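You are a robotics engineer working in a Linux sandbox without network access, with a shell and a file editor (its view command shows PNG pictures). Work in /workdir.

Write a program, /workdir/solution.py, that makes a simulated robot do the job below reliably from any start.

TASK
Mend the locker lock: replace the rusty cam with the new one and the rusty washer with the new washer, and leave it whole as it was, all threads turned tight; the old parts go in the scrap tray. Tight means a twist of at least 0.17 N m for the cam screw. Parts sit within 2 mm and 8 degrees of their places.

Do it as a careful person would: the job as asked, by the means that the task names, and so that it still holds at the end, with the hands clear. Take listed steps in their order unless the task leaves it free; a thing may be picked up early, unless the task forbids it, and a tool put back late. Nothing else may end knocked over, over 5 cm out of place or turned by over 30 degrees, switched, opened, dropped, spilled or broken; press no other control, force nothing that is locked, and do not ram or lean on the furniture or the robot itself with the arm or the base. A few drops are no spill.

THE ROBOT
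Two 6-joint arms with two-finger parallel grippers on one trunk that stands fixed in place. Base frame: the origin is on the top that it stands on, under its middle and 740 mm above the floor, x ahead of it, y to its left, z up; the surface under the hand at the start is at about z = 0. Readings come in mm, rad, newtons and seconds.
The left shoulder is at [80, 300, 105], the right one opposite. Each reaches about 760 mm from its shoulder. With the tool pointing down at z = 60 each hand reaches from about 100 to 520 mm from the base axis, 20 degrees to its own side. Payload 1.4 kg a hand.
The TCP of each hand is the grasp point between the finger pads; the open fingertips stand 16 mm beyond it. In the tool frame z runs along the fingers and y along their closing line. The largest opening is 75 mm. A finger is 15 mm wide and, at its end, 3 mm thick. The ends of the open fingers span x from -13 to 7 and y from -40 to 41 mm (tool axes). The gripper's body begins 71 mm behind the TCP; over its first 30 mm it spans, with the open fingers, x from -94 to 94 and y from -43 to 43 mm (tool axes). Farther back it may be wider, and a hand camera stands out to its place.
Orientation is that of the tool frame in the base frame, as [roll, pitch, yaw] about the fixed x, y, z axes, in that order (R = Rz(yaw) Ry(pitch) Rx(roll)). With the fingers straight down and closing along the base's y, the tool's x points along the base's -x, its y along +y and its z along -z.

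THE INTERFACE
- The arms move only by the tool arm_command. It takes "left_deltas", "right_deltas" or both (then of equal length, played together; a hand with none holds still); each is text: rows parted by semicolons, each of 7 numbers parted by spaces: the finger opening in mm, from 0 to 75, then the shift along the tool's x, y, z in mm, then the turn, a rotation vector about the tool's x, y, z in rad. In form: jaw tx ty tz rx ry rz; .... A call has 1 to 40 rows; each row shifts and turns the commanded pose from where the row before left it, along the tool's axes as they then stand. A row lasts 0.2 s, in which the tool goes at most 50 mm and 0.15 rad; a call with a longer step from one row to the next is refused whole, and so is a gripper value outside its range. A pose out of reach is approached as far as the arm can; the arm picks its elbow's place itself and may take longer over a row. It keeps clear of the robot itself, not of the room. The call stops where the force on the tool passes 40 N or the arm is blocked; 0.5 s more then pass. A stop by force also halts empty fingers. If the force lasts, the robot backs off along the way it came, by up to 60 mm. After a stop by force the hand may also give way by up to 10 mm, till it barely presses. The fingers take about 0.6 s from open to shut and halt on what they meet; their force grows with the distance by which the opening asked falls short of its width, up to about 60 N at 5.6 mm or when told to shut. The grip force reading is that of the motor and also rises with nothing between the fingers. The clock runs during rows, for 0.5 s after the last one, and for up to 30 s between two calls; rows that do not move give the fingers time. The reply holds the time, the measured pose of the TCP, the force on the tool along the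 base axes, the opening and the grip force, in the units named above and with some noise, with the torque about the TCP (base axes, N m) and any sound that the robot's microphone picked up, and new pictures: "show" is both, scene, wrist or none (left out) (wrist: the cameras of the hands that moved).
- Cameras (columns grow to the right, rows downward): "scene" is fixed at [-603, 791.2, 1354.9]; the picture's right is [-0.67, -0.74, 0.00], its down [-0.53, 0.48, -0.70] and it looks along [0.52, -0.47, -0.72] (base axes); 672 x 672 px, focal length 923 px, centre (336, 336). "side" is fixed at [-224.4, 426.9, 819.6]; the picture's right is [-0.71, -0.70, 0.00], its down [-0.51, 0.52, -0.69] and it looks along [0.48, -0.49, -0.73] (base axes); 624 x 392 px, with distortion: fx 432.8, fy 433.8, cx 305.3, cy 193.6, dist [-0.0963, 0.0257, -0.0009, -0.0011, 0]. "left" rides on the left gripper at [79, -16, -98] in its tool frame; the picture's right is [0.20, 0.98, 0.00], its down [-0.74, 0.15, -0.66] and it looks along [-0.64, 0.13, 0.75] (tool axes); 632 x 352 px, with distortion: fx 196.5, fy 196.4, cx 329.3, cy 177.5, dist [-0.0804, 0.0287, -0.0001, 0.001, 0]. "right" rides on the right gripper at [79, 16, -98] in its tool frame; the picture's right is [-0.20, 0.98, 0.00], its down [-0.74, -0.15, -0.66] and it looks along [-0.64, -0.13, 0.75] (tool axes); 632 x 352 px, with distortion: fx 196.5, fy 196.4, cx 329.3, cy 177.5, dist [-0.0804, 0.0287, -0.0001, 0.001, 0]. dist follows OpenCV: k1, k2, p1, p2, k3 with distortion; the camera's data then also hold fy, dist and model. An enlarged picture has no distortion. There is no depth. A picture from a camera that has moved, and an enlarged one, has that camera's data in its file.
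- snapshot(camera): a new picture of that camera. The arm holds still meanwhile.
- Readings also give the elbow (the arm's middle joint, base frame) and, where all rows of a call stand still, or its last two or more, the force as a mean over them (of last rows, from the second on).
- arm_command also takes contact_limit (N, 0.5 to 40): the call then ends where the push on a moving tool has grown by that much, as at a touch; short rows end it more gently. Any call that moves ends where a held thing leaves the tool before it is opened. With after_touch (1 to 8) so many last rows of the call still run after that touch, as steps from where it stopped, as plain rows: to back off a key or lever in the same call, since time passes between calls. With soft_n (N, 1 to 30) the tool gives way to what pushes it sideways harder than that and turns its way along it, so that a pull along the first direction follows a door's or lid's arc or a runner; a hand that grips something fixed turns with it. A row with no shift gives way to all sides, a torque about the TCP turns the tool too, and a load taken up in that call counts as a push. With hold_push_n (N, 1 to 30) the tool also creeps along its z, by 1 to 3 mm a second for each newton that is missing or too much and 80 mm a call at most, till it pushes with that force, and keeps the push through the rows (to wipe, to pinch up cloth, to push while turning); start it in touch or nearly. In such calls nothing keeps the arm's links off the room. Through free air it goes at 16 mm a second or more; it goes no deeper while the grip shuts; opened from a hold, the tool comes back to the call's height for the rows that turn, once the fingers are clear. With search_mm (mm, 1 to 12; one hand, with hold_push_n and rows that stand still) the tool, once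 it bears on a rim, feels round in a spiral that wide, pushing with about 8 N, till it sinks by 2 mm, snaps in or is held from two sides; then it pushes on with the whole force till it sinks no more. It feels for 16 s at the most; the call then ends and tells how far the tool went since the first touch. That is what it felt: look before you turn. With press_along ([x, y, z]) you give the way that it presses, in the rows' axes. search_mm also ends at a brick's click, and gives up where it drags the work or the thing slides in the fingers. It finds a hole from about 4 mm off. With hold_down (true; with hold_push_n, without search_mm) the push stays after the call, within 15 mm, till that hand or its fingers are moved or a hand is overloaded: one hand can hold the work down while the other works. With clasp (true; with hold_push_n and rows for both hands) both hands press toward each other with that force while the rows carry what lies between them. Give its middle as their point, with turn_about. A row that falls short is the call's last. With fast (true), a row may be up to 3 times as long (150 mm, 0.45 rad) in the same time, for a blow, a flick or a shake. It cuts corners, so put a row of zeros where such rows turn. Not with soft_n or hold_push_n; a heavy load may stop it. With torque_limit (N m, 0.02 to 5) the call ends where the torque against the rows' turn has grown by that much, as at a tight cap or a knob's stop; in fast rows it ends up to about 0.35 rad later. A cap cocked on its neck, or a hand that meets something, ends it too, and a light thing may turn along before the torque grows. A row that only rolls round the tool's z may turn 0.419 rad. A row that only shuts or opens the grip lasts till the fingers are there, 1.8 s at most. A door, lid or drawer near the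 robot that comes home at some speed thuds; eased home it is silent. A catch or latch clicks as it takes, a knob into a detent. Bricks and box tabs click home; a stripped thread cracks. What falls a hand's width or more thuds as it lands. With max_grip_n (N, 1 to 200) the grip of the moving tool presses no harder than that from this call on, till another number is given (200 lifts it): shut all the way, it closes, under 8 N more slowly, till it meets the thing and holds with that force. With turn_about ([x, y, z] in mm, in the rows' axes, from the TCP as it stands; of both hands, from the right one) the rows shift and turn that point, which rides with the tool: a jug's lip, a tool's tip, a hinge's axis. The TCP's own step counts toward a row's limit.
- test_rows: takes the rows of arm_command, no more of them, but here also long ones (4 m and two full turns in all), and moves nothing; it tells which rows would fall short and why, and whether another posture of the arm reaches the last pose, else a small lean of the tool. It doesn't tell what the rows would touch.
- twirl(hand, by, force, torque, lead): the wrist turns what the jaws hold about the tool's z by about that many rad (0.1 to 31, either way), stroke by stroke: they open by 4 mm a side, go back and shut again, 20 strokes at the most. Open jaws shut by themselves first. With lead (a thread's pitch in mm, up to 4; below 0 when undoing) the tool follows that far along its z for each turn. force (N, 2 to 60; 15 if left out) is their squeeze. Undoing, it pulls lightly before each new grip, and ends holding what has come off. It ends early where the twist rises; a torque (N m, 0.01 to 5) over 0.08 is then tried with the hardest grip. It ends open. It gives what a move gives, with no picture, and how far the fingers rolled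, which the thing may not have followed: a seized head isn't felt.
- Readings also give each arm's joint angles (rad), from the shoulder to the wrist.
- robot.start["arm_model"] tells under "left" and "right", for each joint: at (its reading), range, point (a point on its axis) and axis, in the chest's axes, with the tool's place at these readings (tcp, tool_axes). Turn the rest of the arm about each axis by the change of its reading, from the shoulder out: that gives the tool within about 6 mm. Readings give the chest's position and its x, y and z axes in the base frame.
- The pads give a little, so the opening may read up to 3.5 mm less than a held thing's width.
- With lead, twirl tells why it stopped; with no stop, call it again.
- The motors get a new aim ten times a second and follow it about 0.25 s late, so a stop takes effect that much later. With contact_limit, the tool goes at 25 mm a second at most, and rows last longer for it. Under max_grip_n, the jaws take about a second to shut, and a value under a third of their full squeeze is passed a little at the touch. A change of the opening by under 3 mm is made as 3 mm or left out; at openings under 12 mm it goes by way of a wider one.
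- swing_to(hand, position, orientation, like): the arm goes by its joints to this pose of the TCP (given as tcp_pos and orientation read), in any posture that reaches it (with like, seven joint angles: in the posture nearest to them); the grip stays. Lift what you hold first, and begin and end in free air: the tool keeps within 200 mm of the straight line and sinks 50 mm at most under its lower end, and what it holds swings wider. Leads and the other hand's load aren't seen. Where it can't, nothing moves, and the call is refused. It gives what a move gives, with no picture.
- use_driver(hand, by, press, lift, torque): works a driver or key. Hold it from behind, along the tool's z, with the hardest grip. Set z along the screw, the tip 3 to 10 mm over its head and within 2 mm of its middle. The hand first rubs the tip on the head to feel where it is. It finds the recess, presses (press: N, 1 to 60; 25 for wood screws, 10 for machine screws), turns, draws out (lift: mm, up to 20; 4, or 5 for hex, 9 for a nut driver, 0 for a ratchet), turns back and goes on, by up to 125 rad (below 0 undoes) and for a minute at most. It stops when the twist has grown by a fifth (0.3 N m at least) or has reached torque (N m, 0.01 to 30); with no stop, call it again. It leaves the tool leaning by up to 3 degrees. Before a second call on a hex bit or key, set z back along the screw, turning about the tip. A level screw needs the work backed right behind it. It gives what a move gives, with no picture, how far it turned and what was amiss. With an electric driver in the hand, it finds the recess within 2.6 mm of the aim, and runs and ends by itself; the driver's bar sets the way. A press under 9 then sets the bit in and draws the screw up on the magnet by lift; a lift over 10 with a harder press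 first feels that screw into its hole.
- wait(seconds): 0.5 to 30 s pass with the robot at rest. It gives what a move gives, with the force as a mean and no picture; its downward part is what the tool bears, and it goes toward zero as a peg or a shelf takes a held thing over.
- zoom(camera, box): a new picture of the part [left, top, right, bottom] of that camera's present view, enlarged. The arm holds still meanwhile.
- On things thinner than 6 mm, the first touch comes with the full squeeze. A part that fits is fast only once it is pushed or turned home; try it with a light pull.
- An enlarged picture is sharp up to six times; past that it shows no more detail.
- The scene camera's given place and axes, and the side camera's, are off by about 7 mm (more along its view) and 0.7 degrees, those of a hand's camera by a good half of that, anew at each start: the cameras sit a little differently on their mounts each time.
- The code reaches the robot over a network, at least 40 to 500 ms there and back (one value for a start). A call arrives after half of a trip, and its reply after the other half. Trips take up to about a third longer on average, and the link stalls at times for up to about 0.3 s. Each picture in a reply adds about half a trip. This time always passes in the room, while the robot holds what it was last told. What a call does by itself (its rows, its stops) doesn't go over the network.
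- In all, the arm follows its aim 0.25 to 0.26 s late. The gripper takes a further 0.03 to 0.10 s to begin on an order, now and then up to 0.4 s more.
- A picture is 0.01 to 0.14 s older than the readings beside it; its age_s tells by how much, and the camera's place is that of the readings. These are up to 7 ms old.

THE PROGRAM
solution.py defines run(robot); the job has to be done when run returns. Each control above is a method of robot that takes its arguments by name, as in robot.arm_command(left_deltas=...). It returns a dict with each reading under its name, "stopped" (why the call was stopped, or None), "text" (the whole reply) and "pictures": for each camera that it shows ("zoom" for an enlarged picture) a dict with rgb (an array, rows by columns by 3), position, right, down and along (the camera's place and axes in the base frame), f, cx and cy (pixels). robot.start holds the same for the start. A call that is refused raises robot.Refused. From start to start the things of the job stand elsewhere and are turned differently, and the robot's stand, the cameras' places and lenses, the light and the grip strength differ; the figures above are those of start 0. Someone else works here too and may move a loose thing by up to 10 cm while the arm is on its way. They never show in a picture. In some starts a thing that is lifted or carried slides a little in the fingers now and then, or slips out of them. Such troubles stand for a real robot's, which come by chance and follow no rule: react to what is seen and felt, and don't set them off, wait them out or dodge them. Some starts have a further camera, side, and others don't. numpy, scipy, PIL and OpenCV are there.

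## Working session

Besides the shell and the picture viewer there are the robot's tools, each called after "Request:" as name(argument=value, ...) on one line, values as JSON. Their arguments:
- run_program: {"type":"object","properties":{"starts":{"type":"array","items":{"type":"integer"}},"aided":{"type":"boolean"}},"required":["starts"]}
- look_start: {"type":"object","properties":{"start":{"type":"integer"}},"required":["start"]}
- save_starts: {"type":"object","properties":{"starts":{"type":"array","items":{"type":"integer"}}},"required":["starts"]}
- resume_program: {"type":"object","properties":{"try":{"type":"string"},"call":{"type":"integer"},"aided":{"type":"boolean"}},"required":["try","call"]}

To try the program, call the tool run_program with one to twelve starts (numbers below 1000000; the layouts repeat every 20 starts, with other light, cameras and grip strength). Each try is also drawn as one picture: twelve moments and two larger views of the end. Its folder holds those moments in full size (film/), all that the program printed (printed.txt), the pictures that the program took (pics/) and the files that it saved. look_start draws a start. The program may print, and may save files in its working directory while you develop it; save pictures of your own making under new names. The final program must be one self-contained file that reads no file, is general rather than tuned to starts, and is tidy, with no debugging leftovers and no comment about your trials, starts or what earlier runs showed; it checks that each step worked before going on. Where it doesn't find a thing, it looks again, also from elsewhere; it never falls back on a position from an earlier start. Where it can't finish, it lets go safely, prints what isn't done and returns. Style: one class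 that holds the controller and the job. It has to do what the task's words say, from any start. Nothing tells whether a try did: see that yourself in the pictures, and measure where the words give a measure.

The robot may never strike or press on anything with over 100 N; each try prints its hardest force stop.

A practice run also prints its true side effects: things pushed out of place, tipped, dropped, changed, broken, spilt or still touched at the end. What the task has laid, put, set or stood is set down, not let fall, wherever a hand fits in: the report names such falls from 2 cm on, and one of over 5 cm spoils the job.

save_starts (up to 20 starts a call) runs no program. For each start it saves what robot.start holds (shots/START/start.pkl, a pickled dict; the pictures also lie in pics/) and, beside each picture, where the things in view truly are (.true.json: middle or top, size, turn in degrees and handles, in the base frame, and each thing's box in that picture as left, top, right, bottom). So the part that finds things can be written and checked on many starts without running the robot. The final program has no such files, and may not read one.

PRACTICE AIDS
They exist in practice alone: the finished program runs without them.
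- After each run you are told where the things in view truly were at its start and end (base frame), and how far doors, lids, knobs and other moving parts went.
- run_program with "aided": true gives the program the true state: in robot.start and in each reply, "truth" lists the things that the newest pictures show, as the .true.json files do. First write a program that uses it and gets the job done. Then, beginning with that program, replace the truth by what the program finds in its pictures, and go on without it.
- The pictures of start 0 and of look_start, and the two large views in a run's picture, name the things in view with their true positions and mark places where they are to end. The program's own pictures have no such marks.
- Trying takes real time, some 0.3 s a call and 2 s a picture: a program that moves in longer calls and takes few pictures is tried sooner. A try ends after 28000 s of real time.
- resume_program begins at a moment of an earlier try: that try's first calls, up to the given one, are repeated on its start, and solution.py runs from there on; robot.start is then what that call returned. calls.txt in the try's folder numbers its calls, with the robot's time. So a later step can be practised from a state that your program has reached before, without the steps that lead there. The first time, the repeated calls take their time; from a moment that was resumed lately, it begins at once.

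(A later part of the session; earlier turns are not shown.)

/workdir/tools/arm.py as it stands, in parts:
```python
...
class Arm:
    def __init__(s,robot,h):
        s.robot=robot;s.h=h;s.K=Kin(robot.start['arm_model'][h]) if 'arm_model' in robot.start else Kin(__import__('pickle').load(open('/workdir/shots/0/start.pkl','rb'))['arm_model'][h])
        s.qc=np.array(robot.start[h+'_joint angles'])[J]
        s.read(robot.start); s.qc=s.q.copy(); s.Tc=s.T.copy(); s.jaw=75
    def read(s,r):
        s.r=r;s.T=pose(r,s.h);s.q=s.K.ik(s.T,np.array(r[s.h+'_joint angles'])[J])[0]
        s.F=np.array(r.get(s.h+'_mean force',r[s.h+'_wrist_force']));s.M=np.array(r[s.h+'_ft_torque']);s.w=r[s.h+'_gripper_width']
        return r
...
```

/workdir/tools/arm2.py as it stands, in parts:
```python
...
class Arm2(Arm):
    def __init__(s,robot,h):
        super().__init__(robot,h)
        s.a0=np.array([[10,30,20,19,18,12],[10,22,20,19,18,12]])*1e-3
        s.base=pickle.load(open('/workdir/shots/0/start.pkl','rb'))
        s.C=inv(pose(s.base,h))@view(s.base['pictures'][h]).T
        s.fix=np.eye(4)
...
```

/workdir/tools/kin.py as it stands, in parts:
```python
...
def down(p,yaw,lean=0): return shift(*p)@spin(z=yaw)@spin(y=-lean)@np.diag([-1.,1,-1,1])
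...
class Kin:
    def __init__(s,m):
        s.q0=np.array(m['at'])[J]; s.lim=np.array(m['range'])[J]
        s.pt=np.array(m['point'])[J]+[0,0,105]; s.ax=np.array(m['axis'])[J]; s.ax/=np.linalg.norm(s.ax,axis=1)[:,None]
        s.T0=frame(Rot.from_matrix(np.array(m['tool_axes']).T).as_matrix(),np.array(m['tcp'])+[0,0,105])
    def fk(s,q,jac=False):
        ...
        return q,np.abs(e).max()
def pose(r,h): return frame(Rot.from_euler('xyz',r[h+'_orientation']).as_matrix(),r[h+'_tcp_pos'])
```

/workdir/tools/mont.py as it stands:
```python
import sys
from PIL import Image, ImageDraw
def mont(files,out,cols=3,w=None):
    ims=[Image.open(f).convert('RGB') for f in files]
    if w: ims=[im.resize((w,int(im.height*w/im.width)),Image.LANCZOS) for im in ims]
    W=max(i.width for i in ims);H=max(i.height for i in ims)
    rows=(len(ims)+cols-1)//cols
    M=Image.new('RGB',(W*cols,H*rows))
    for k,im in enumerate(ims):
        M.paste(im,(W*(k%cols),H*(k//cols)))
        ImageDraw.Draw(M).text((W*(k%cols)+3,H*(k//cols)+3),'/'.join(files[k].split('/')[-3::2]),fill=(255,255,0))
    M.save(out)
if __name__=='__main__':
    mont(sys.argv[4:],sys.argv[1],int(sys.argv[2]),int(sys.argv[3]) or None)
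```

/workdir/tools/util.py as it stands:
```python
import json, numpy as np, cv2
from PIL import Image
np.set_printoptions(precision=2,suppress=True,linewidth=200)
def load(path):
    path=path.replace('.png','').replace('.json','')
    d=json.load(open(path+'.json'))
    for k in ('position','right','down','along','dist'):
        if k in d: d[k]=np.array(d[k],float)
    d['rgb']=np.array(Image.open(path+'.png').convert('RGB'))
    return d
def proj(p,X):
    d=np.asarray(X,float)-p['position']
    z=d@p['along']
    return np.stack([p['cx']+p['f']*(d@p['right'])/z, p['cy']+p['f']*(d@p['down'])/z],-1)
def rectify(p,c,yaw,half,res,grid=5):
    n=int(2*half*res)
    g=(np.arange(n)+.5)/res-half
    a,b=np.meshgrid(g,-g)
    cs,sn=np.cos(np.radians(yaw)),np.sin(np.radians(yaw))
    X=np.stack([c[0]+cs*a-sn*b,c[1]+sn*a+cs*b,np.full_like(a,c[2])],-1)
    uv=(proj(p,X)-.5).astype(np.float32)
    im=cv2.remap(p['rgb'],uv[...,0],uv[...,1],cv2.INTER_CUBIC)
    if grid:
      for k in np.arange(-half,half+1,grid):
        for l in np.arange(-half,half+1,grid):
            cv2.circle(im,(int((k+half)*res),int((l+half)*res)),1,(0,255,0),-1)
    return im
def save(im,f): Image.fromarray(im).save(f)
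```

View /workdir/pics/a.png

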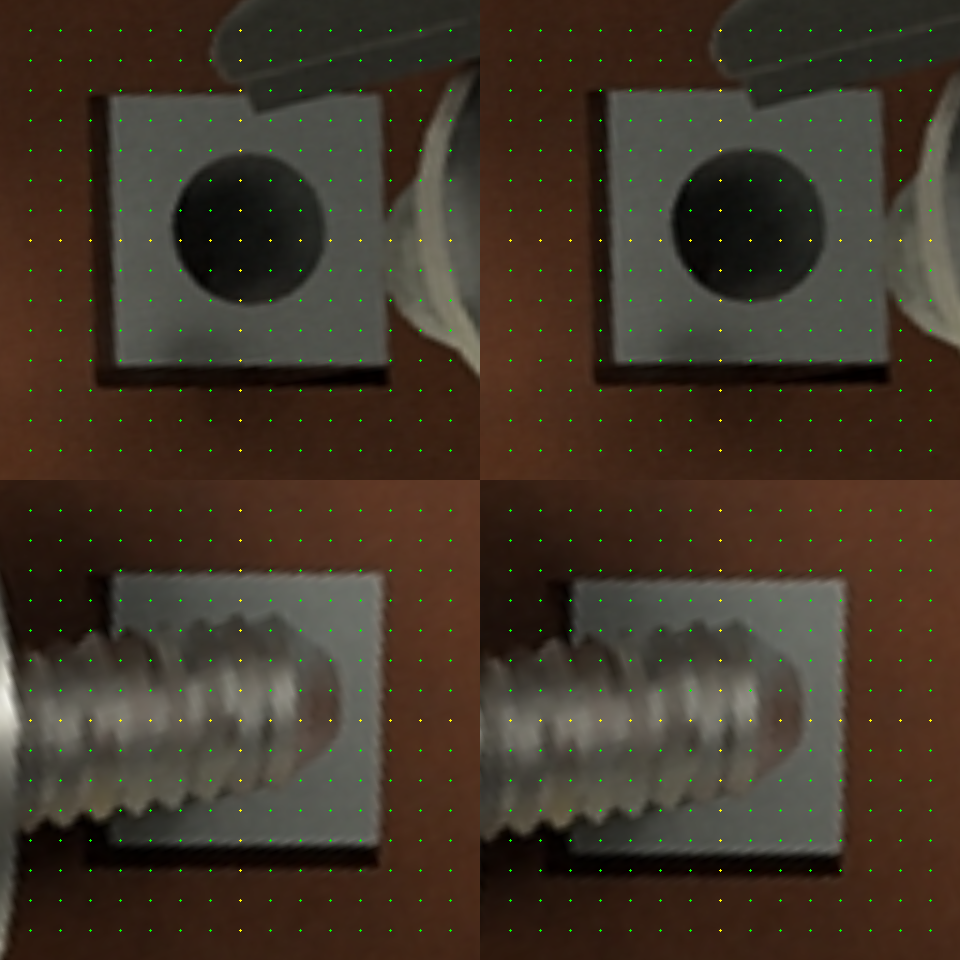

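```bash
cd /workdir
cat > /tmp/t.py <<'E'
import sys,pickle; sys.path.insert(0,'/workdir/tools')
from vis import *
s=pickle.load(open('shots/0/start.pkl','rb'))
for h,sg in (('left',1),('right',-1)):
    K=Kin(s['arm_model'][h])
    def t(p,yaw,lean=0):
        q0=K.q0.copy();q0[0]=np.arctan2(p[1]-300*sg,p[0]-60);q0[5]=q0[0]-np.radians(yaw)
        q,e=K.ik(down(p,yaw,lean),q0);print(h,p,yaw,lean,q,round(e,2),np.minimum(q-K.lim[:,0],K.lim[:,1]-q).min().round(2))
    if h=='left':
        for a in [((170,170,160),0),((170,170,150),-20),((200,150,160),-30),((330,200,160),0),((250,150,160),-90),((300,-40,76),-90),((300,-40,76),0),((300,-90,76),-90,10),((300,-90,76),-90,15),((300,-90,76),0,0),((300,-90,76),0,10),((300,-90,110),-90,15),((300,-140,76),-90,20),((300,-140,76),-90,25),((300,-190,76),-90,30),((300,-190,76),-90,35)]: t(*a)
    else:
        for a in [((300,-40,76),-40),((300,-40,76),135),((250,-140,76),-45),((250,-140,76),125),((235,135,20),68,0),((235,135,20),68,15),((235,169,20),68,15),((235,169,120),68,25),((170,-255,19),20),((170,-255,120),20)]: t(*a)
E
python3 /tmp/t.py; python3 -c "
from PIL import Image;import json;print(Image.open('/workdir/runs/017_start5/pics/336_zoom.png').size, open('/workdir/runs/017_start5/pics/336_zoom.json').read())"
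```

```text
left (170, 170, 160) 0 0 [ 0.7  -0.26  1.91  1.49  1.57  0.7 ] 0.0 0.05
left (170, 170, 150) -20 0 [ 0.76 -0.23  1.93  1.44  1.57  0.42] 0.0 0.09
left (200, 150, 160) -30 0 [ 0.77 -0.09  1.77  1.46  1.57  0.24] 0.0 0.08
left (330, 200, 160) 0 0 [0.31 0.23 1.43 1.48 1.57 0.31] 0.0 0.05
left (250, 150, 160) -90 0 [0.8  0.   1.68 1.45 1.57 5.51] 0.0 -3.45
left (300, -40, 76) -90 0 [1.01 0.76 0.98 1.41 1.57 5.72] 0.0 -3.67
left (300, -40, 76) 0 0 [0.88 0.7  1.07 1.37 1.57 0.87] 0.0 0.16
left (300, -90, 76) -90 10 [ 1.04  0.8   0.89  1.3   1.48 -0.53] 0.0 0.23
left (300, -90, 76) -90 15 [ 1.02  0.69  1.07  1.16  1.43 -0.54] 0.0 0.38
left (300, -90, 76) 0 0 [0.94 0.97 0.59 1.58 1.57 0.94] 0.0 -0.05
left (300, -90, 76) 0 10 [0.99 0.79 0.89 1.36 1.72 0.99] 0.0 0.18
left (300, -90, 110) -90 15 [ 1.02  0.72  0.89  1.31  1.43 -0.54] 0.0 0.23
left (300, -140, 76) -90 20 [ 1.06  0.83  0.84  1.16  1.4  -0.49] 0.0 0.37
left (300, -140, 76) -90 25 [ 1.04  0.73  1.04  0.99  1.36 -0.49] 0.0 0.54
left (300, -190, 76) -90 30 [ 1.08  0.87  0.81  0.99  1.33 -0.44] 0.0 0.54
left (300, -190, 76) -90 35 [ 1.06  0.76  1.03  0.8   1.29 -0.43] 0.0 0.74
right (300, -40, 76) -40 0 [0.7  0.34 1.61 1.18 1.57 1.4 ] 0.0 0.35
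right (300, -40, 76) 135 0 [ 0.95  0.34  1.62  1.18  1.57 -1.41] 0.0 0.35
right (250, -140, 76) -45 0 [ 0.53 -0.04  2.06  1.12  1.57  1.31] 0.0 0.42
right (250, -140, 76) 125 0 [ 0.87 -0.04  2.06  1.12  1.57 -1.31] 0.0 0.42
right (235, 135, 20) 68 0 [1.19 1.26 0.26 1.63 1.57 0.  ] 0.97 -0.09
right (235, 135, 20) 68 15 [1.19 0.75 1.2  0.93 1.57 0.  ] 0.0 0.61
right (235, 169, 20) 68 15 [1.21 0.91 0.91 1.06 1.58 0.03] 0.0 0.48
right (235, 169, 120) 68 25 [1.22 0.71 0.9  1.1  1.58 0.03] 0.0 0.44
right (170, -255, 19) 20 0 [ 0.38 -0.35  2.54  0.95  1.57  0.03] 0.0 0.51
right (170, -255, 120) 20 0 [ 0.38 -0.43  2.18  1.39  1.57  0.03] 0.0 0.15
(632, 351) {"position": [310.7, -260.7, 186.8], "right": [-0.9841, -0.1671, -0.0592], "down": [-0.1611, 0.7041, 0.6917], "along": [-0.0738, 0.6902, -0.7198], "f": 1171.8, "cx": 284.5, "cy": 275.0, "age_s": 0.085}
```

```bash
mkdir -p /workdir/src && cd /workdir/src && cat > 10_geometry.py <<'E'
"""Mend the locker lock: swap its cam and washer for new ones and tighten the screw again.

Lengths are in mm, poses are 4 x 4 matrices in the base frame. A part's own frame lies in the middle
of its hole on the top face, with z up and x along the cam's tongue. The arms' readings are only
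locally true, so each thing is measured with the camera of the hand that is about to touch it.
"""
from itertools import product
from types import SimpleNamespace as Record

import cv2
import numpy as np
from scipy.spatial.transform import Rotation

# ------------------------------------------------------------------------------------- geometry


def rotation(vector):
    return cv2.Rodrigues(np.asarray(vector, float).reshape(3, 1))[0]


def rotvec(matrix):
    return Rotation.from_matrix(matrix[:3, :3]).as_rotvec()


def frame(turn=np.eye(3), place=(0, 0, 0)):
    pose = np.eye(4)
    pose[:3, :3], pose[:3, 3] = turn, place
    return pose


def inverse(pose):
    return frame(pose[:3, :3].T, -pose[:3, :3].T @ pose[:3, 3])


def shift(x=0, y=0, z=0):
    return frame(place=(x, y, z))


def spin(x=0, y=0, z=0):
    """A turn by a rotation vector in degrees."""
    return frame(rotation(np.radians([x, y, z])))


def apply(pose, points):
    return np.asarray(points, float) @ pose[:3, :3].T + pose[:3, 3]


def blend(start, end, share):
    step = inverse(start) @ end
    return start @ frame(rotation(rotvec(step) * share), step[:3, 3] * share)


def yaw_of(pose):
    return np.degrees(np.arctan2(pose[1, 0], pose[0, 0]))


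def tilt_of(pose):
    return np.degrees(np.arccos(min(1, abs(pose[2, 2]))))


def level(pose):
    return shift(*pose[:3, 3]) @ spin(z=yaw_of(pose))


def wrap(degrees, period=360):
    return (degrees + period / 2) % period - period / 2


def reaching(heading, lean=0):
    """The tool pose that has the fingertips' lowest edge at the origin.

    The hand faces along the heading, with its camera behind it, and points that way by the lean.
    """
    contact = 1.4 + np.clip(lean / 6, -4, 4)
    corner = 7 if lean > 0 else -4.2
    rise = (corner - contact) * np.sin(np.radians(lean))
    return shift(z=rise) @ spin(z=heading) @ spin(y=180 - lean) @ shift(-contact, 0, -16)


E
cat > 50_controller.py <<'E'
# ------------------------------------------------------------------------------------ the robot

JOINTS = [0, 1, 3, 4, 5, 6]
DEAD_BAND = np.array([8, 25, 17, 19, 19, 13]) * 1e-3  # rad that a joint may rest off its command
BREAKAWAY = np.array([[10, 30, 20, 19, 18, 12], [10, 22, 20, 19, 18, 12]]) * 1e-3
JOINT_SETS = np.array(list(product([0, 1], repeat=6))[1:], float)
TRAVEL_HEIGHT = 130


class Unfinished(Exception):
    """A step that could not be done."""


class LockRepair:
    def __init__(self, robot):
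        self.robot = robot
        self.left, self.right = self.hands = [self.make_hand(name) for name in ("left", "right")]
        self.read(robot.start)
        for hand in self.hands:
            self.forget_aim(hand)
            hand.mount = inverse(hand.pose) @ camera_pose(robot.start["pictures"][hand.name])
        self.places = {}

    # -- kinematics

    def make_hand(self, name):
        start = self.robot.start
        model, picture = start["arm_model"][name], start["pictures"][name]
        chest = np.array(start["chest position"])
        axes = np.array(model["axis"])[JOINTS]
        tool = Rotation.from_matrix(np.array(model["tool_axes"]).T).as_matrix()
        return Record(
            name=name, side=1 if name == "left" else -1, jaw=75, held=None,
            rest=np.array(model["at"])[JOINTS], limits=np.array(model["range"])[JOINTS],
            points=np.array(model["point"])[JOINTS] + chest,
            axes=axes / np.linalg.norm(axes, axis=1)[:, None],
            tool=frame(tool, model["tcp"] + chest), breakaway=BREAKAWAY.copy(),
            focal=picture["f"], centre=np.array([picture["cx"], picture["cy"]]),
            size=np.array(picture["rgb"].shape[1::-1]), mount_error=np.eye(4))

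    @staticmethod
    def forward(hand, joints):
        """The tool's pose and Jacobian at these joint angles."""
        pose, axes, points = np.eye(4), [], []
        for axis, point, angle in zip(hand.axes, hand.points, joints - hand.rest):
            axes.append(pose[:3, :3] @ axis)
            points.append(apply(pose, point))
            turn = rotation(axis * angle)
            pose = pose @ frame(turn, point - turn @ point)
        pose = pose @ hand.tool
        return pose, np.vstack([np.cross(axes, pose[:3, 3] - points).T, np.transpose(axes)])

    @staticmethod
    def miss(pose, goal):
        return np.r_[goal[:3, 3] - pose[:3, 3], rotvec(goal @ inverse(pose))]

    def solve(self, hand, goal, seed=None, margin=.04):
        """Joint angles for a pose, or None if it is out of reach."""
        if seed is None:
            bearing = self.bearing(hand, goal[:3, 3])
            seed = np.r_[np.radians(bearing), .4, 1.5, 1.1, np.pi / 2,
                         np.radians(wrap(bearing - yaw_of(goal) - 180))]
        joints, weight = np.array(seed, float), np.array([1, 1, 1, 200, 200, 200])
        for _ in range(30):
            pose, jacobian = self.forward(hand, joints)
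            error, jacobian = self.miss(pose, goal) * weight, jacobian * weight[:, None]
            if np.abs(error).max() < .002:
                room = np.minimum(joints - hand.limits[:, 0], hand.limits[:, 1] - joints)
                return joints if room.min() > margin else None
            damping = np.eye(6) * (1 + np.linalg.norm(error))
            step = np.linalg.solve(jacobian.T @ jacobian + damping, jacobian.T @ error)
            joints += step * min(1, .3 / np.abs(step).max())
        return None

    @staticmethod
    def bearing(hand, point):
        x, y = point[:2] - hand.points[0, :2]
        return np.degrees(np.arctan2(y, x))

    # -- motion

    def read(self, reply):
        for hand in self.hands:
            turn = Rotation.from_euler("xyz", reply[hand.name + "_orientation"]).as_matrix()
            hand.pose = frame(turn, reply[hand.name + "_tcp_pos"])
            coarse = np.array(reply[hand.name + "_joint angles"])[JOINTS]
            exact = self.solve(hand, hand.pose, coarse, margin=-1)
            hand.joints = coarse if exact is None else exact
            hand.width = reply[hand.name + "_gripper_width"]
        return reply

    def forget_aim(self, hand):
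        hand.aim = hand.joints.copy()

    def aimed(self, hand):
        return self.forward(hand, hand.aim)[0]

    def play(self, hand, path, jaw=None, **limits):
        """Run through joint angles, a row for each. Tells why it was stopped, if it was."""
        if jaw is not None:
            hand.jaw = jaw
        rows, joints, pose = [], hand.aim, self.aimed(hand)
        for goal in path:
            goal = np.clip(goal, hand.limits[:, 0] + .002, hand.limits[:, 1] - .002)
            whole = self.miss(pose, self.forward(hand, goal)[0])
            count = int(max(np.linalg.norm(whole[:3]) / 30, np.linalg.norm(whole[3:]) / .135,
                            np.abs(goal - joints).max() / .16)) + 1
            for between in np.linspace(joints, goal, count + 1)[1:]:
                after = self.forward(hand, between)[0]
                step, pose = inverse(pose) @ after, after
                rows.append(" ".join(f"{x:.6f}" for x in (hand.jaw, *step[:3, 3], *rotvec(step))))
            joints = goal
        for first in range(0, len(rows), 40):
            limits[hand.name + "_deltas"] = ";".join(rows[first:first + 40])
            stopped = self.read(self.robot.arm_command(**limits))["stopped"]
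            if stopped:
                self.forget_aim(hand)
                return stopped
        hand.aim = joints
        return None

    def line(self, hand, goal, step=20, start=None):
        """Joint angles along the straight way to a pose."""
        joints = hand.aim if start is None else start
        pose, path = self.forward(hand, joints)[0], []
        whole = self.miss(pose, goal)
        count = int(max(np.linalg.norm(whole[:3]) / step, np.linalg.norm(whole[3:]) / .12)) + 1
        for k in range(1, count + 1):
            joints = self.solve(hand, blend(pose, goal, k / count), joints, margin=-.03)
            if joints is None:
                raise Unfinished(f"a place is out of the {hand.name} arm's reach")
            path.append(joints)
        return path

    @staticmethod
    def shake(joints):
        """A dying shake about these joint angles, which leaves friction nothing to hold."""
        swing = DEAD_BAND * [1, 1, -1, 1, 1, 1]
        sizes = np.linspace(1.5, .9, 8) * np.resize([1, -1], 8)
        return [joints + swing * size for size in np.repeat(sizes, 2)] + [joints]

    def glide(self, hand, goal, **options):
        path = self.line(hand, goal)
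        return self.play(hand, path + self.shake(path[-1]), **options)

    def overhead(self, hand, pose, margin=.04):
        """Joint angles at travel height over a pose, drawn in as far as the reach demands."""
        inward = spin(z=self.bearing(hand, pose[:3, 3]))[:3, 0] * -1
        for back in range(0, 70, 10):
            lifted = shift(*inward * back) @ shift(z=max(0, TRAVEL_HEIGHT - pose[2, 3])) @ pose
            joints = self.solve(hand, lifted, margin=margin)
            if joints is not None:
                return joints
        return None

    def travel(self, hand, goal, settle=True, **options):
        """Go up, across and down to a pose."""
        up, across = self.overhead(hand, self.aimed(hand), -.03), self.overhead(hand, goal)
        if up is None or across is None:
            raise Unfinished(f"the {hand.name} arm finds no way to a place")
        path = self.line(hand, self.forward(hand, up)[0]) + [across]
        path += self.line(hand, goal, start=across)
        return self.play(hand, path + (self.shake(path[-1]) if settle else []), **options)

    def trim(self, hand, goal, tolerance=(.4, .4, .4, 1), tries=12, learn=True):
        """Nudge single joints past their friction until the tool is within mm and degrees."""
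        weight = 1 / np.r_[tolerance[:3], np.radians([tolerance[3]] * 3)]
        for _ in range(tries):
            error = self.miss(hand.pose, goal) * weight
            if np.abs(error).max() < 1:
                return True
            self.nudge(hand, self.best_nudge(hand, error, weight), learn)
        return np.abs(self.miss(hand.pose, goal) * weight).max() < 1

    def best_nudge(self, hand, error, weight):
        """The joint steps that promise the least error, given that each step scatters."""
        jacobian = self.forward(hand, hand.joints)[1] * weight[:, None]
        effect = (jacobian ** 2).sum(0)
        choices = []
        for used in JOINT_SETS:
            part = jacobian * used
            step = np.linalg.solve(part.T @ part + np.diag(effect * .04), part.T @ error)
            scatter = effect @ (used * .0005 ** 2 + .04 * step ** 2)
            choices.append((((error - part @ step) ** 2).sum() + scatter, step))
        step = min(choices, key=lambda choice: choice[0])[1]
        return step * min(1, .03 / np.abs(step).max())

    def nudge(self, hand, step, learn=True):
        before, entry = hand.joints, ((step > 0).astype(int), np.arange(6))
        size = np.abs(step)
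        kick = np.sign(step) * (hand.breakaway[entry] + np.minimum(size / .7, size + .003))
        self.play(hand, [before + kick, before + kick, before + step])
        if learn:
            short = (size - (hand.joints - before) * np.sign(step)) * (size > 0) * (size < .008)
            hand.breakaway[entry] += np.clip(.5 * short, -.003, .002)
            hand.breakaway = np.clip(hand.breakaway, .4 * BREAKAWAY, 1.6 * BREAKAWAY)

    def set_jaw(self, hand, opening, **options):
        self.play(hand, [hand.aim], jaw=opening, **options)

E
cat > 60_sight.py <<'E'
    # -- sight

    def look(self, hand, point=None, span=60):
        """A picture from a hand's camera: all of its view, or so many mm around a point."""
        half, middle = hand.size / 2, hand.size / 2
        if point is not None:
            local = apply(inverse(hand.pose @ hand.mount @ hand.mount_error), point)
            depth = max(local[2], 30)
            half = half * np.clip(span * hand.focal / depth / hand.size[1], 1 / 6, 1)
            middle = np.clip(hand.centre + hand.focal * local[:2] / depth, half, hand.size - half)
        box = [int(round(x)) for x in (*(middle - half), *(middle + half))]
        picture = self.robot.zoom(camera=hand.name, box=box)["pictures"]["zoom"]
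        return make_view(picture, camera_pose(picture) @ hand.mount_error)

E
cat > 30_vision.py <<'E'
# --------------------------------------------------------------------------------------- vision


def camera_pose(picture):
    axes = np.c_[picture["right"], picture["down"], picture["along"]]
    return frame(Rotation.from_matrix(axes).as_matrix(), picture["position"])


def make_view(picture, pose):
    image = cv2.GaussianBlur(picture["rgb"].astype(np.float32), (0, 0), .8)
    return Record(image=image, pose=pose, focal=picture["f"],
                  centre=np.array([picture["cx"], picture["cy"]]))


E
cat > /workdir/build.sh <<'E'
#!/bin/sh
cd /workdir && cat src/*.py > core.py && python3 -c "import core"
E
chmod +x /workdir/build.sh; /workdir/build.sh
cd /workdir && cat > solution.py <<'E'
import sys; sys.path.insert(0,'/workdir')
from core import *
def run(robot):
    J=LockRepair(robot)
    for h in J.hands:
        for x,y,hd in ((340,200,0),(170,170,0),(240,130,60)):
            J.travel(h,shift(x,y*h.side,140)@reaching(-hd*h.side),settle=False)
            J.look(h)
        J.travel(h,shift(370,360*h.side,120)@reaching(10*h.side),settle=False)
        J.play(h,[h.aim],jaw=60);J.look(h,apply(h.pose,[3,0,8]),50)
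E
```

```text
(no output)
```

Request:
run_program(starts=[7], aided=true)

```text
start 7: the program ran to its end; ended at 25 s after 18 calls; force stops 0; side effects: none; picture: runs/018_start7/film.png
truly, at the start (base frame, mm): new washer middle [89.0, -18.0, 6.0], turned 128.0 degrees; new cam middle [141.0, 71.0, 18.0], turned -99.0 degrees; cam screw middle [300.0, -90.0, 57.0], turned -90.0 degrees; rusty cam middle [300.0, -79.0, 58.0], turned -90.0 degrees; rusty washer middle [300.0, -90.0, 55.0], turned -90.0 degrees; scrap tray top [304.0, 294.0, 4.0], turned -64.0 degrees; red scrap tray middle [304.0, 294.0, 15.0], turned -64.0 degrees; leaflet middle [575.0, -173.0, 133.0], turned -84.0 degrees; cross screwdriver middle [349.0, 16.0, 15.0], turned -98.0 degrees; spares board middle [160.0, 33.0, 10.0], turned -99.0 degrees
truly, at the end (base frame, mm): new washer middle [89.0, -18.0, 6.0], turned 128.0 degrees; new cam middle [141.0, 71.0, 18.0], turned -99.0 degrees; cam screw middle [300.0, -90.0, 57.0], turned -90.0 degrees; rusty cam middle [300.0, -79.0, 58.0], turned -90.0 degrees; rusty washer middle [300.0, -90.0, 55.0], turned -90.0 degrees; scrap tray top [304.0, 294.0, 4.0], turned -64.0 degrees; red scrap tray middle [304.0, 294.0, 15.0], turned -64.0 degrees; leaflet middle [575.0, -173.0, 133.0], turned -84.0 degrees; cross screwdriver middle [349.0, 16.0, 15.0], turned -98.0 degrees; spares board middle [160.0, 33.0, 10.0], turned -99.0 degrees
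```

```bash
cd /workdir && ls runs/018_start7/pics; python3 tools/mont.py pics/a.png 2 0 runs/018_start7/pics/*zoom.png; cat runs/018_start7/pics/002_zoom.json
```

```text
000_left.json
000_left.png
000_right.json
000_right.png
000_scene.json
000_scene.png
000_side.json
000_side.png
002_zoom.json
002_zoom.png
004_zoom.json
004_zoom.png
007_zoom.json
007_zoom.png
010_zoom.json
010_zoom.png
013_zoom.json
013_zoom.png
015_zoom.json
015_zoom.png
018_zoom.json
018_zoom.png
021_zoom.json
021_zoom.png
{"position": [270.9, 183.1, 249.6], "right": [-0.1888, 0.9818, -0.0194], "down": [0.7368, 0.1547, 0.6582], "along": [0.6492, 0.11, -0.7526], "f": 186.3, "cx": 326.2, "cy": 177.0, "age_s": 0.038}
```

View /workdir/pics/a.png

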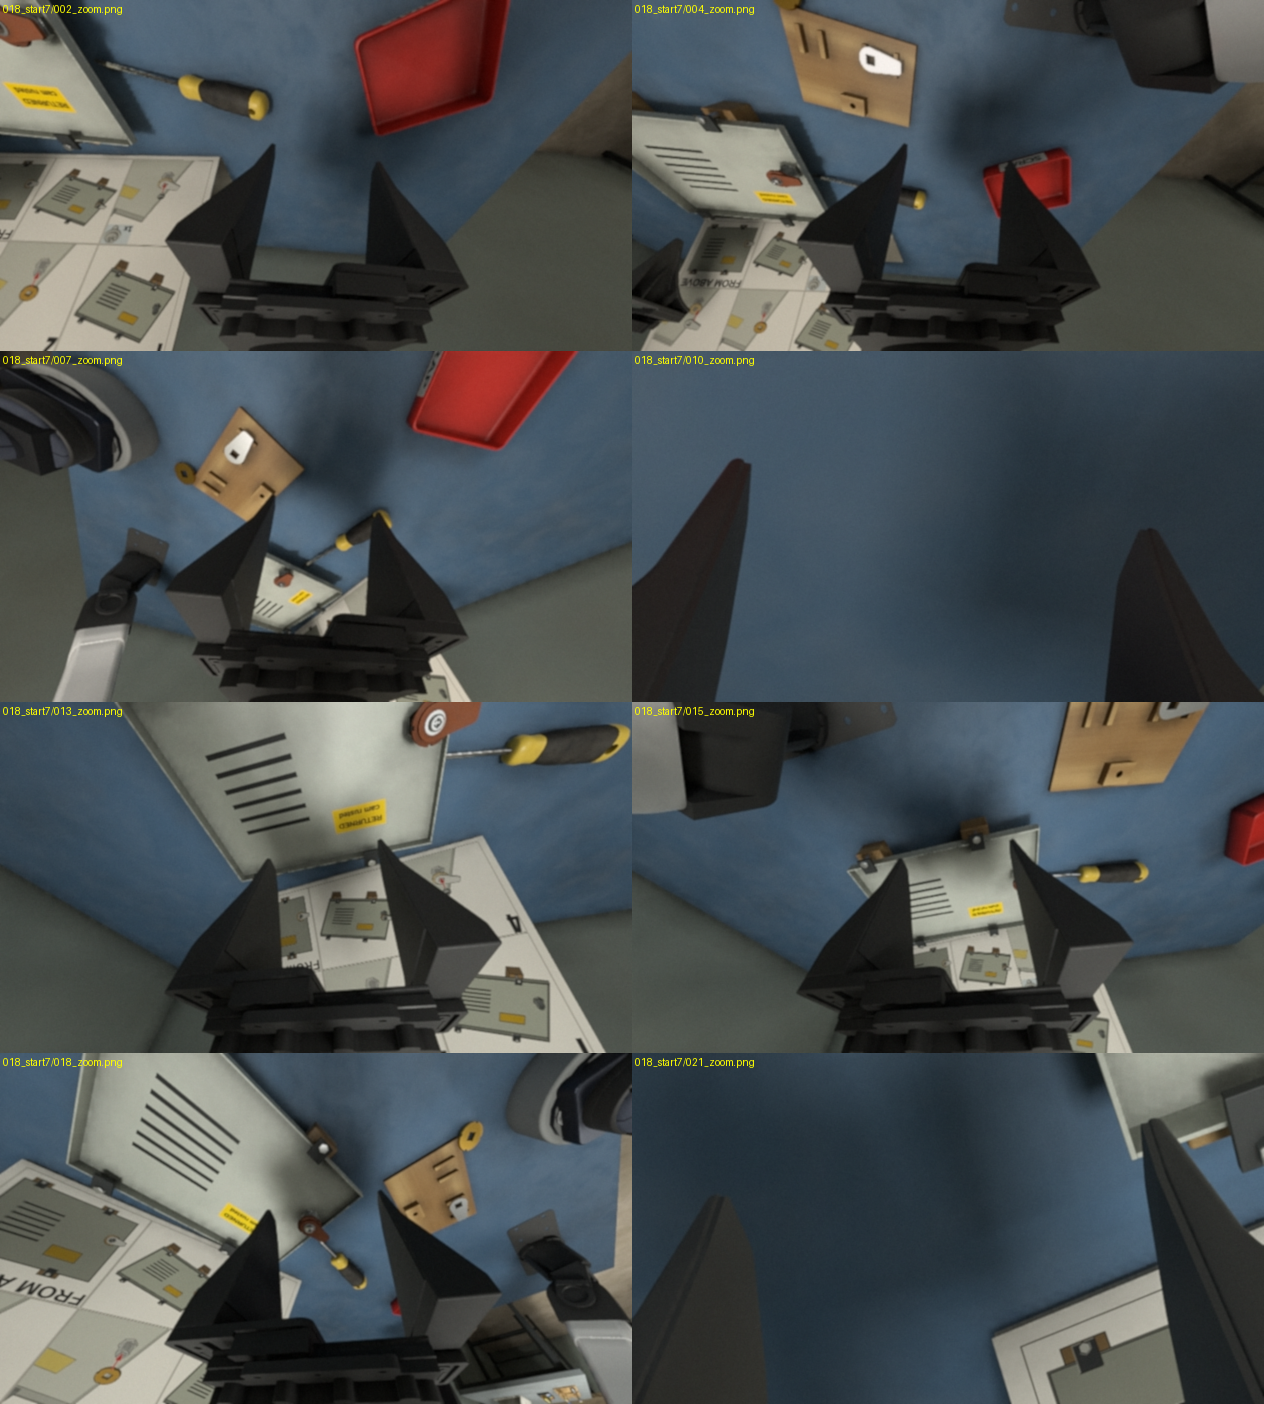

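```bash
cd /workdir && cat > solution.py <<'E'
import sys,json; sys.path.insert(0,'/workdir')
from core import *
def run(robot):
    J=LockRepair(robot);tags=[]
    truth={t['name']:t for t in robot.start['truth']}
    def look(tag,h,*a): J.look(h,*a);tags.append((tag,h.name,h.pose.tolist(),h.width))
    park=lambda h:J.travel(h,shift(370,380*h.side,115)@reaching(10*h.side),settle=False)
    for h in J.hands:
        for x,y,hd in ((300,210,0),(170,190,10),(240,110,60)):
            J.travel(h,shift(x,y*h.side,140)@reaching(-hd*h.side),settle=False,jaw=75 if x==300 else 60)
            look('survey',h)
            if x==170: look('fingers',h,apply(h.pose,[3,0,8]),55)
        for name,spans in (('new washer',(140,90)),('new cam',(140,90)),('spares board',(210,)),('red scrap tray',(210,)),('rusty cam',(140,))):
            if name not in truth: continue
            c=np.array(truth[name]['centre'])
            if (c[1]>-20)!=(h.side>0): continue
            for z,span in zip((110,c[2]+50),spans):
                T=shift(c[0],c[1],z)@reaching(J.bearing(h,c))
                if J.overhead(h,T) is None or J.solve(h,T) is None: continue
                (J.travel(h,T,settle=False) if z==110 else J.glide(h,T));look(name,h,c,span)
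        park(h)
    json.dump(tags,open('tags.json','w'))
E
```

```text
(no output)
```

Request:
run_program(starts=[0,1,2,3,4,5,6,7,8,9], aided=true)

```text
start 0: the program ran to its end; ended at 40 s after 30 calls; force stops 0; side effects: none; picture: runs/019_start0/film.png
truly, at the start (base frame, mm): new washer middle [183.0, 151.0, 2.0], turned -78.0 degrees; new cam middle [188.0, 63.0, 18.0], turned -114.0 degrees; cam screw middle [300.0, -90.0, 57.0], turned -90.0 degrees; rusty cam middle [300.0, -79.0, 58.0], turned -90.0 degrees; rusty washer middle [300.0, -90.0, 55.0], turned -90.0 degrees; scrap tray top [270.0, 260.0, 4.0], turned -98.0 degrees; red scrap tray middle [270.0, 260.0, 15.0], turned -98.0 degrees; leaflet middle [602.0, -145.0, 133.0], turned -87.0 degrees; cross screwdriver middle [338.0, 6.0, 15.0], turned -78.0 degrees; spares board middle [197.0, 21.0, 10.0], turned -114.0 degrees
truly, at the end (base frame, mm): new washer middle [183.0, 151.0, 2.0], turned -78.0 degrees; new cam middle [188.0, 63.0, 18.0], turned -114.0 degrees; cam screw middle [300.0, -90.0, 57.0], turned -90.0 degrees; rusty cam middle [300.0, -79.0, 58.0], turned -90.0 degrees; rusty washer middle [300.0, -90.0, 55.0], turned -90.0 degrees; scrap tray top [270.0, 260.0, 4.0], turned -98.0 degrees; red scrap tray middle [270.0, 260.0, 15.0], turned -98.0 degrees; leaflet middle [602.0, -145.0, 133.0], turned -87.0 degrees; cross screwdriver middle [338.0, 6.0, 15.0], turned -78.0 degrees; spares board middle [197.0, 21.0, 10.0], turned -114.0 degrees

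start 1: the program ran to its end; ended at 46 s after 30 calls; force stops 0; side effects: none; picture: runs/019_start1/film.png
truly, at the start (base frame, mm): new washer middle [225.0, -40.0, 2.0], turned 34.0 degrees; new cam middle [197.0, 133.0, 18.0], turned -108.0 degrees; rusty cam middle [300.0, -79.0, 58.0], turned -90.0 degrees; scrap tray top [379.0, 275.0, 4.0], turned -86.0 degrees; red scrap tray middle [379.0, 275.0, 15.0], turned -86.0 degrees; cross screwdriver middle [390.0, 47.0, 15.0], turned -97.0 degrees; spares board middle [210.0, 92.0, 10.0], turned -108.0 degrees; leaflet middle [609.0, -64.0, 133.0], turned -84.0 degrees
truly, at the end (base frame, mm): new washer middle [225.0, -40.0, 2.0], turned 34.0 degrees; new cam middle [197.0, 133.0, 18.0], turned -108.0 degrees; cam screw middle [300.0, -90.0, 57.0], turned -90.0 degrees; rusty cam middle [300.0, -79.0, 58.0], turned -90.0 degrees; rusty washer middle [300.0, -90.0, 55.0], turned -90.0 degrees; scrap tray top [379.0, 275.0, 4.0], turned -86.0 degrees; red scrap tray middle [379.0, 275.0, 15.0], turned -86.0 degrees; cross screwdriver middle [390.0, 47.0, 15.0], turned -97.0 degrees; spares board middle [210.0, 92.0, 10.0], turned -108.0 degrees; leaflet middle [609.0, -64.0, 133.0], turned -84.0 degrees

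start 2: the program ran to its end; ended at 54 s after 30 calls; force stops 0; side effects: none; picture: runs/019_start2/film.png
truly, at the start (base frame, mm): new washer middle [187.0, 15.0, 2.0], turned 136.0 degrees; new cam middle [258.0, -76.0, 18.0], turned -104.0 degrees; cam screw middle [300.0, -190.0, 57.0], turned -90.0 degrees; rusty cam middle [300.0, -179.0, 58.0], turned -90.0 degrees; rusty washer middle [300.0, -190.0, 55.0], turned -90.0 degrees; scrap tray top [248.0, 168.0, 4.0], turned -59.0 degrees; leaflet middle [579.0, -312.0, 133.0], turned -76.0 degrees; red scrap tray middle [248.0, 168.0, 15.0], turned -59.0 degrees; cross screwdriver middle [385.0, -96.0, 15.0], turned -86.0 degrees; spares board middle [274.0, -116.0, 10.0], turned -104.0 degrees
truly, at the end (base frame, mm): new washer middle [187.0, 15.0, 2.0], turned 136.0 degrees; new cam middle [258.0, -76.0, 18.0], turned -104.0 degrees; cam screw middle [300.0, -190.0, 57.0], turned -90.0 degrees; rusty cam middle [300.0, -179.0, 58.0], turned -90.0 degrees; rusty washer middle [300.0, -190.0, 55.0], turned -90.0 degrees; scrap tray top [248.0, 168.0, 4.0], turned -59.0 degrees; leaflet middle [579.0, -312.0, 133.0], turned -76.0 degrees; red scrap tray middle [248.0, 168.0, 15.0], turned -59.0 degrees; spares board middle [274.0, -116.0, 10.0], turned -104.0 degrees; cross screwdriver middle [385.0, -96.0, 15.0], turned -86.0 degrees

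start 3: the program ran to its end; ended at 38 s after 30 calls; force stops 0; side effects: none; picture: runs/019_start3/film.png
truly, at the start (base frame, mm): new washer middle [187.0, 101.0, 2.0], turned -68.0 degrees; new cam middle [268.0, 174.0, 18.0], turned -98.0 degrees; cam screw middle [300.0, -40.0, 57.0], turned -90.0 degrees; rusty cam middle [300.0, -29.0, 58.0], turned -90.0 degrees; rusty washer middle [300.0, -40.0, 55.0], turned -90.0 degrees; scrap tray top [301.0, 326.0, 4.0], turned -69.0 degrees; red scrap tray middle [301.0, 326.0, 15.0], turned -69.0 degrees; leaflet middle [574.0, -256.0, 133.0], turned -97.0 degrees; spares board middle [288.0, 137.0, 10.0], turned -98.0 degrees; cross screwdriver middle [383.0, 75.0, 15.0], turned -89.0 degrees
truly, at the end (base frame, mm): new washer middle [187.0, 101.0, 2.0], turned -68.0 degrees; new cam middle [268.0, 174.0, 18.0], turned -98.0 degrees; cam screw middle [300.0, -40.0, 57.0], turned -90.0 degrees; rusty cam middle [300.0, -29.0, 58.0], turned -90.0 degrees; rusty washer middle [300.0, -40.0, 55.0], turned -90.0 degrees; scrap tray top [301.0, 326.0, 4.0], turned -69.0 degrees; red scrap tray middle [301.0, 326.0, 15.0], turned -69.0 degrees; leaflet middle [574.0, -256.0, 133.0], turned -97.0 degrees; spares board middle [288.0, 137.0, 10.0], turned -98.0 degrees; cross screwdriver middle [383.0, 75.0, 15.0], turned -89.0 degrees

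start 4: the program ran to its end; ended at 39 s after 30 calls; force stops 0; side effects: none; picture: runs/019_start4/film.png
truly, at the start (base frame, mm): new washer middle [191.0, -63.0, 2.0], turned -55.0 degrees; new cam middle [267.0, -26.0, 18.0], turned -88.0 degrees; cam screw middle [300.0, -190.0, 57.0], turned -90.0 degrees; rusty cam middle [300.0, -179.0, 58.0], turned -90.0 degrees; rusty washer middle [300.0, -190.0, 55.0], turned -90.0 degrees; scrap tray top [188.0, 152.0, 4.0], turned -64.0 degrees; leaflet middle [614.0, -304.0, 133.0], turned -94.0 degrees; cross screwdriver middle [429.0, -93.0, 15.0], turned -90.0 degrees; red scrap tray middle [188.0, 152.0, 15.0], turned -64.0 degrees; spares board middle [293.0, -60.0, 10.0], turned -88.0 degrees
truly, at the end (base frame, mm): new washer middle [191.0, -63.0, 2.0], turned -55.0 degrees; new cam middle [267.0, -26.0, 18.0], turned -88.0 degrees; cam screw middle [300.0, -190.0, 57.0], turned -90.0 degrees; rusty cam middle [300.0, -179.0, 58.0], turned -90.0 degrees; rusty washer middle [300.0, -190.0, 55.0], turned -90.0 degrees; scrap tray top [188.0, 152.0, 4.0], turned -64.0 degrees; leaflet middle [614.0, -304.0, 133.0], turned -94.0 degrees; red scrap tray middle [188.0, 152.0, 15.0], turned -64.0 degrees; cross screwdriver middle [429.0, -93.0, 15.0], turned -90.0 degrees; spares board middle [293.0, -60.0, 10.0], turned -88.0 degrees

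start 5: the program ran to its end; ended at 42 s after 30 calls; force stops 0; side effects: none; picture: runs/019_start5/film.png
truly, at the start (base frame, mm): new washer middle [218.0, 0.0, 10.0], turned 21.0 degrees; new cam middle [175.0, -29.0, 18.0], turned -62.0 degrees; cam screw middle [300.0, -190.0, 57.0], turned -90.0 degrees; rusty cam middle [300.0, -179.0, 58.0], turned -90.0 degrees; rusty washer middle [300.0, -190.0, 55.0], turned -90.0 degrees; scrap tray top [235.0, 135.0, 4.0], turned -110.0 degrees; leaflet middle [578.0, -308.0, 133.0], turned -103.0 degrees; red scrap tray middle [235.0, 135.0, 15.0], turned -110.0 degrees; cross screwdriver middle [371.0, -60.0, 15.0], turned -81.0 degrees; spares board middle [213.0, -48.0, 10.0], turned -62.0 degrees
truly, at the end (base frame, mm): new washer middle [218.0, 0.0, 10.0], turned 21.0 degrees; new cam middle [175.0, -29.0, 18.0], turned -62.0 degrees; cam screw middle [300.0, -190.0, 57.0], turned -90.0 degrees; rusty cam middle [300.0, -179.0, 58.0], turned -90.0 degrees; rusty washer middle [300.0, -190.0, 55.0], turned -90.0 degrees; scrap tray top [235.0, 135.0, 4.0], turned -110.0 degrees; leaflet middle [578.0, -308.0, 133.0], turned -103.0 degrees; red scrap tray middle [235.0, 135.0, 15.0], turned -110.0 degrees; cross screwdriver middle [371.0, -60.0, 15.0], turned -81.0 degrees; spares board middle [213.0, -48.0, 10.0], turned -62.0 degrees

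start 6: the program ran to its end; ended at 39 s after 30 calls; force stops 0; side effects: none; picture: runs/019_start6/film.png
truly, at the start (base frame, mm): new washer middle [198.0, -160.0, 8.0], turned -116.0 degrees; new cam middle [133.0, -71.0, 18.0], turned -60.0 degrees; cam screw middle [300.0, -190.0, 57.0], turned -90.0 degrees; rusty cam middle [300.0, -179.0, 58.0], turned -90.0 degrees; rusty washer middle [300.0, -190.0, 55.0], turned -90.0 degrees; scrap tray top [216.0, 159.0, 4.0], turned -103.0 degrees; leaflet middle [567.0, -186.0, 133.0], turned -89.0 degrees; red scrap tray middle [216.0, 159.0, 15.0], turned -103.0 degrees; cross screwdriver middle [320.0, -43.0, 15.0], turned -69.0 degrees; spares board middle [172.0, -89.0, 10.0], turned -60.0 degrees
truly, at the end (base frame, mm): new washer middle [198.0, -160.0, 8.0], turned -116.0 degrees; new cam middle [133.0, -71.0, 18.0], turned -60.0 degrees; cam screw middle [300.0, -190.0, 57.0], turned -90.0 degrees; rusty cam middle [300.0, -179.0, 58.0], turned -90.0 degrees; rusty washer middle [300.0, -190.0, 55.0], turned -90.0 degrees; scrap tray top [216.0, 159.0, 4.0], turned -103.0 degrees; leaflet middle [567.0, -186.0, 133.0], turned -89.0 degrees; red scrap tray middle [216.0, 159.0, 15.0], turned -103.0 degrees; cross screwdriver middle [320.0, -43.0, 15.0], turned -69.0 degrees; spares board middle [172.0, -89.0, 10.0], turned -60.0 degrees

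start 7: the program ran to its end; ended at 46 s after 30 calls; force stops 0; side effects: none; picture: runs/019_start7/film.png
truly, at the start (base frame, mm): new washer middle [89.0, -18.0, 6.0], turned 128.0 degrees; new cam middle [141.0, 71.0, 18.0], turned -99.0 degrees; cam screw middle [300.0, -90.0, 57.0], turned -90.0 degrees; rusty cam middle [300.0, -79.0, 58.0], turned -90.0 degrees; rusty washer middle [300.0, -90.0, 55.0], turned -90.0 degrees; scrap tray top [304.0, 294.0, 4.0], turned -64.0 degrees; red scrap tray middle [304.0, 294.0, 15.0], turned -64.0 degrees; leaflet middle [575.0, -173.0, 133.0], turned -84.0 degrees; cross screwdriver middle [349.0, 16.0, 15.0], turned -98.0 degrees; spares board middle [160.0, 33.0, 10.0], turned -99.0 degrees
truly, at the end (base frame, mm): new washer middle [89.0, -18.0, 6.0], turned 128.0 degrees; new cam middle [141.0, 71.0, 18.0], turned -99.0 degrees; cam screw middle [300.0, -90.0, 57.0], turned -90.0 degrees; rusty cam middle [300.0, -79.0, 58.0], turned -90.0 degrees; rusty washer middle [300.0, -90.0, 55.0], turned -90.0 degrees; scrap tray top [304.0, 294.0, 4.0], turned -64.0 degrees; red scrap tray middle [304.0, 294.0, 15.0], turned -64.0 degrees; leaflet middle [575.0, -173.0, 133.0], turned -84.0 degrees; cross screwdriver middle [349.0, 16.0, 15.0], turned -98.0 degrees; spares board middle [160.0, 33.0, 10.0], turned -99.0 degrees

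start 8: the program ran to its end; ended at 41 s after 30 calls; force stops 0; side effects: none; picture: runs/019_start8/film.png
truly, at the start (base frame, mm): new washer middle [238.0, -83.0, 2.0], turned -9.0 degrees; new cam middle [122.0, 30.0, 18.0], turned -108.0 degrees; cam screw middle [250.0, -140.0, 57.0], turned -90.0 degrees; rusty cam middle [250.0, -129.0, 58.0], turned -90.0 degrees; rusty washer middle [250.0, -140.0, 55.0], turned -90.0 degrees; scrap tray top [359.0, 221.0, 4.0], turned -103.0 degrees; red scrap tray middle [359.0, 221.0, 15.0], turned -103.0 degrees; leaflet middle [532.0, -248.0, 133.0], turned -94.0 degrees; cross screwdriver middle [339.0, 24.0, 15.0], turned -69.0 degrees; spares board middle [135.0, -10.0, 10.0], turned -108.0 degrees
truly, at the end (base frame, mm): new washer middle [238.0, -83.0, 2.0], turned -9.0 degrees; new cam middle [122.0, 30.0, 18.0], turned -108.0 degrees; cam screw middle [250.0, -140.0, 57.0], turned -90.0 degrees; rusty cam middle [250.0, -129.0, 58.0], turned -90.0 degrees; rusty washer middle [250.0, -140.0, 55.0], turned -90.0 degrees; scrap tray top [359.0, 221.0, 4.0], turned -103.0 degrees; red scrap tray middle [359.0, 221.0, 15.0], turned -103.0 degrees; leaflet middle [532.0, -248.0, 133.0], turned -94.0 degrees; cross screwdriver middle [339.0, 24.0, 15.0], turned -69.0 degrees

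start 9: the program ran to its end; ended at 46 s after 30 calls; force stops 0; side effects: none; picture: runs/019_start9/film.png
truly, at the start (base frame, mm): new washer middle [193.0, -1.0, 2.0], turned -106.0 degrees; new cam middle [227.0, 140.0, 18.0], turned -88.0 degrees; cam screw middle [300.0, -90.0, 57.0], turned -90.0 degrees; rusty cam middle [300.0, -79.0, 58.0], turned -90.0 degrees; rusty washer middle [300.0, -90.0, 55.0], turned -90.0 degrees; scrap tray top [313.0, 278.0, 4.0], turned -55.0 degrees; red scrap tray middle [313.0, 278.0, 15.0], turned -55.0 degrees; spares board middle [253.0, 107.0, 10.0], turned -88.0 degrees; cross screwdriver middle [369.0, 20.0, 15.0], turned -101.0 degrees; leaflet middle [583.0, -67.0, 133.0], turned -85.0 degrees
truly, at the end (base frame, mm): new washer middle [193.0, -1.0, 2.0], turned -106.0 degrees; new cam middle [227.0, 140.0, 18.0], turned -88.0 degrees; cam screw middle [300.0, -90.0, 57.0], turned -90.0 degrees; rusty cam middle [300.0, -79.0, 58.0], turned -90.0 degrees; rusty washer middle [300.0, -90.0, 55.0], turned -90.0 degrees; scrap tray top [313.0, 278.0, 4.0], turned -55.0 degrees; red scrap tray middle [313.0, 278.0, 15.0], turned -55.0 degrees; spares board middle [253.0, 107.0, 10.0], turned -88.0 degrees; cross screwdriver middle [369.0, 20.0, 15.0], turned -101.0 degrees; leaflet middle [583.0, -67.0, 133.0], turned -85.0 degrees
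```

```bash
cd /workdir && cat > tools/data.py <<'E'
import sys,json,glob,pickle; sys.path[:0]=['/workdir','/workdir/tools']
import numpy as np,cv2
from util import load,save
import core
from core import *
def shots(run='019',starts=range(10)):
    out=[]
    for s in starts:
        d=f'/workdir/runs/{run}_start{s}'
        L=json.load(open(f'/workdir/shots/{s}/pics/000_scene.true.json'))['things']
        for c in ('side','left','right'): L+=json.load(open(f'/workdir/shots/{s}/pics/000_{c}.true.json'))['things']
        truth={t['name']:t for t in L}
        for f,(tag,h,T,w) in zip(sorted(glob.glob(d+'/pics/*zoom.png')),json.load(open(d+'/tags.json'))):
            out.append(Record(start=s,file=f,tag=tag,hand=h,pose=np.array(T),width=w,truth=truth))
    return out
def vw(f):
    p=load(f);v=make_view(p,camera_pose(p));v.rgb=p['rgb'];return v
def tile(ims,cols,name='pics/a.png',width=None):
    if width: ims=[cv2.resize(i,(width,i.shape[0]*width//i.shape[1]),interpolation=cv2.INTER_AREA) for i in ims]
    H=max(i.shape[0] for i in ims);W=max(i.shape[1] for i in ims);R=-(-len(ims)//cols)
    o=np.zeros((R*H,cols*W,3),np.uint8)
    for k,i in enumerate(ims): o[k//cols*H:k//cols*H+i.shape[0],k%cols*W:k%cols*W+i.shape[1]]=i
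    save(o,'/workdir/'+name)
E
python3 - <<'E'
import sys; sys.path.insert(0,'/workdir/tools')
from data import *
S=shots()
tile([vw(s.file).rgb for s in S if s.tag=='spares board' and s.start in (0,2,5,6)]+[vw(s.file).rgb for s in S if s.tag=='new cam' and s.start in (2,5)][1::2]+[vw(s.file).rgb for s in S if s.tag=='new washer' and s.start in (5,6,7,8)][1::2],2)
print(S[0].truth['spares board'],S[0].truth['red scrap tray'],S[0].truth['new cam'])
E
```

```text
{'name': 'spares board', 'centre': [197.0, 21.0, 10.0], 'size': [140.0, 100.0, 20.0], 'yaw': -114.0, 'tilt': 0, 'foot_top_z': [0.0, 20.0]} {'name': 'red scrap tray', 'centre': [270.0, 260.0, 15.0], 'size': [130.0, 110.0, 30.0], 'yaw': -98.0, 'tilt': 0, 'foot_top_z': [0.0, 30.0]} {'name': 'new cam', 'centre': [188.0, 63.0, 18.0], 'size': [45.0, 24.0, 3.0], 'yaw': -114.0, 'tilt': 0, 'foot_top_z': [16.0, 19.0]}
```

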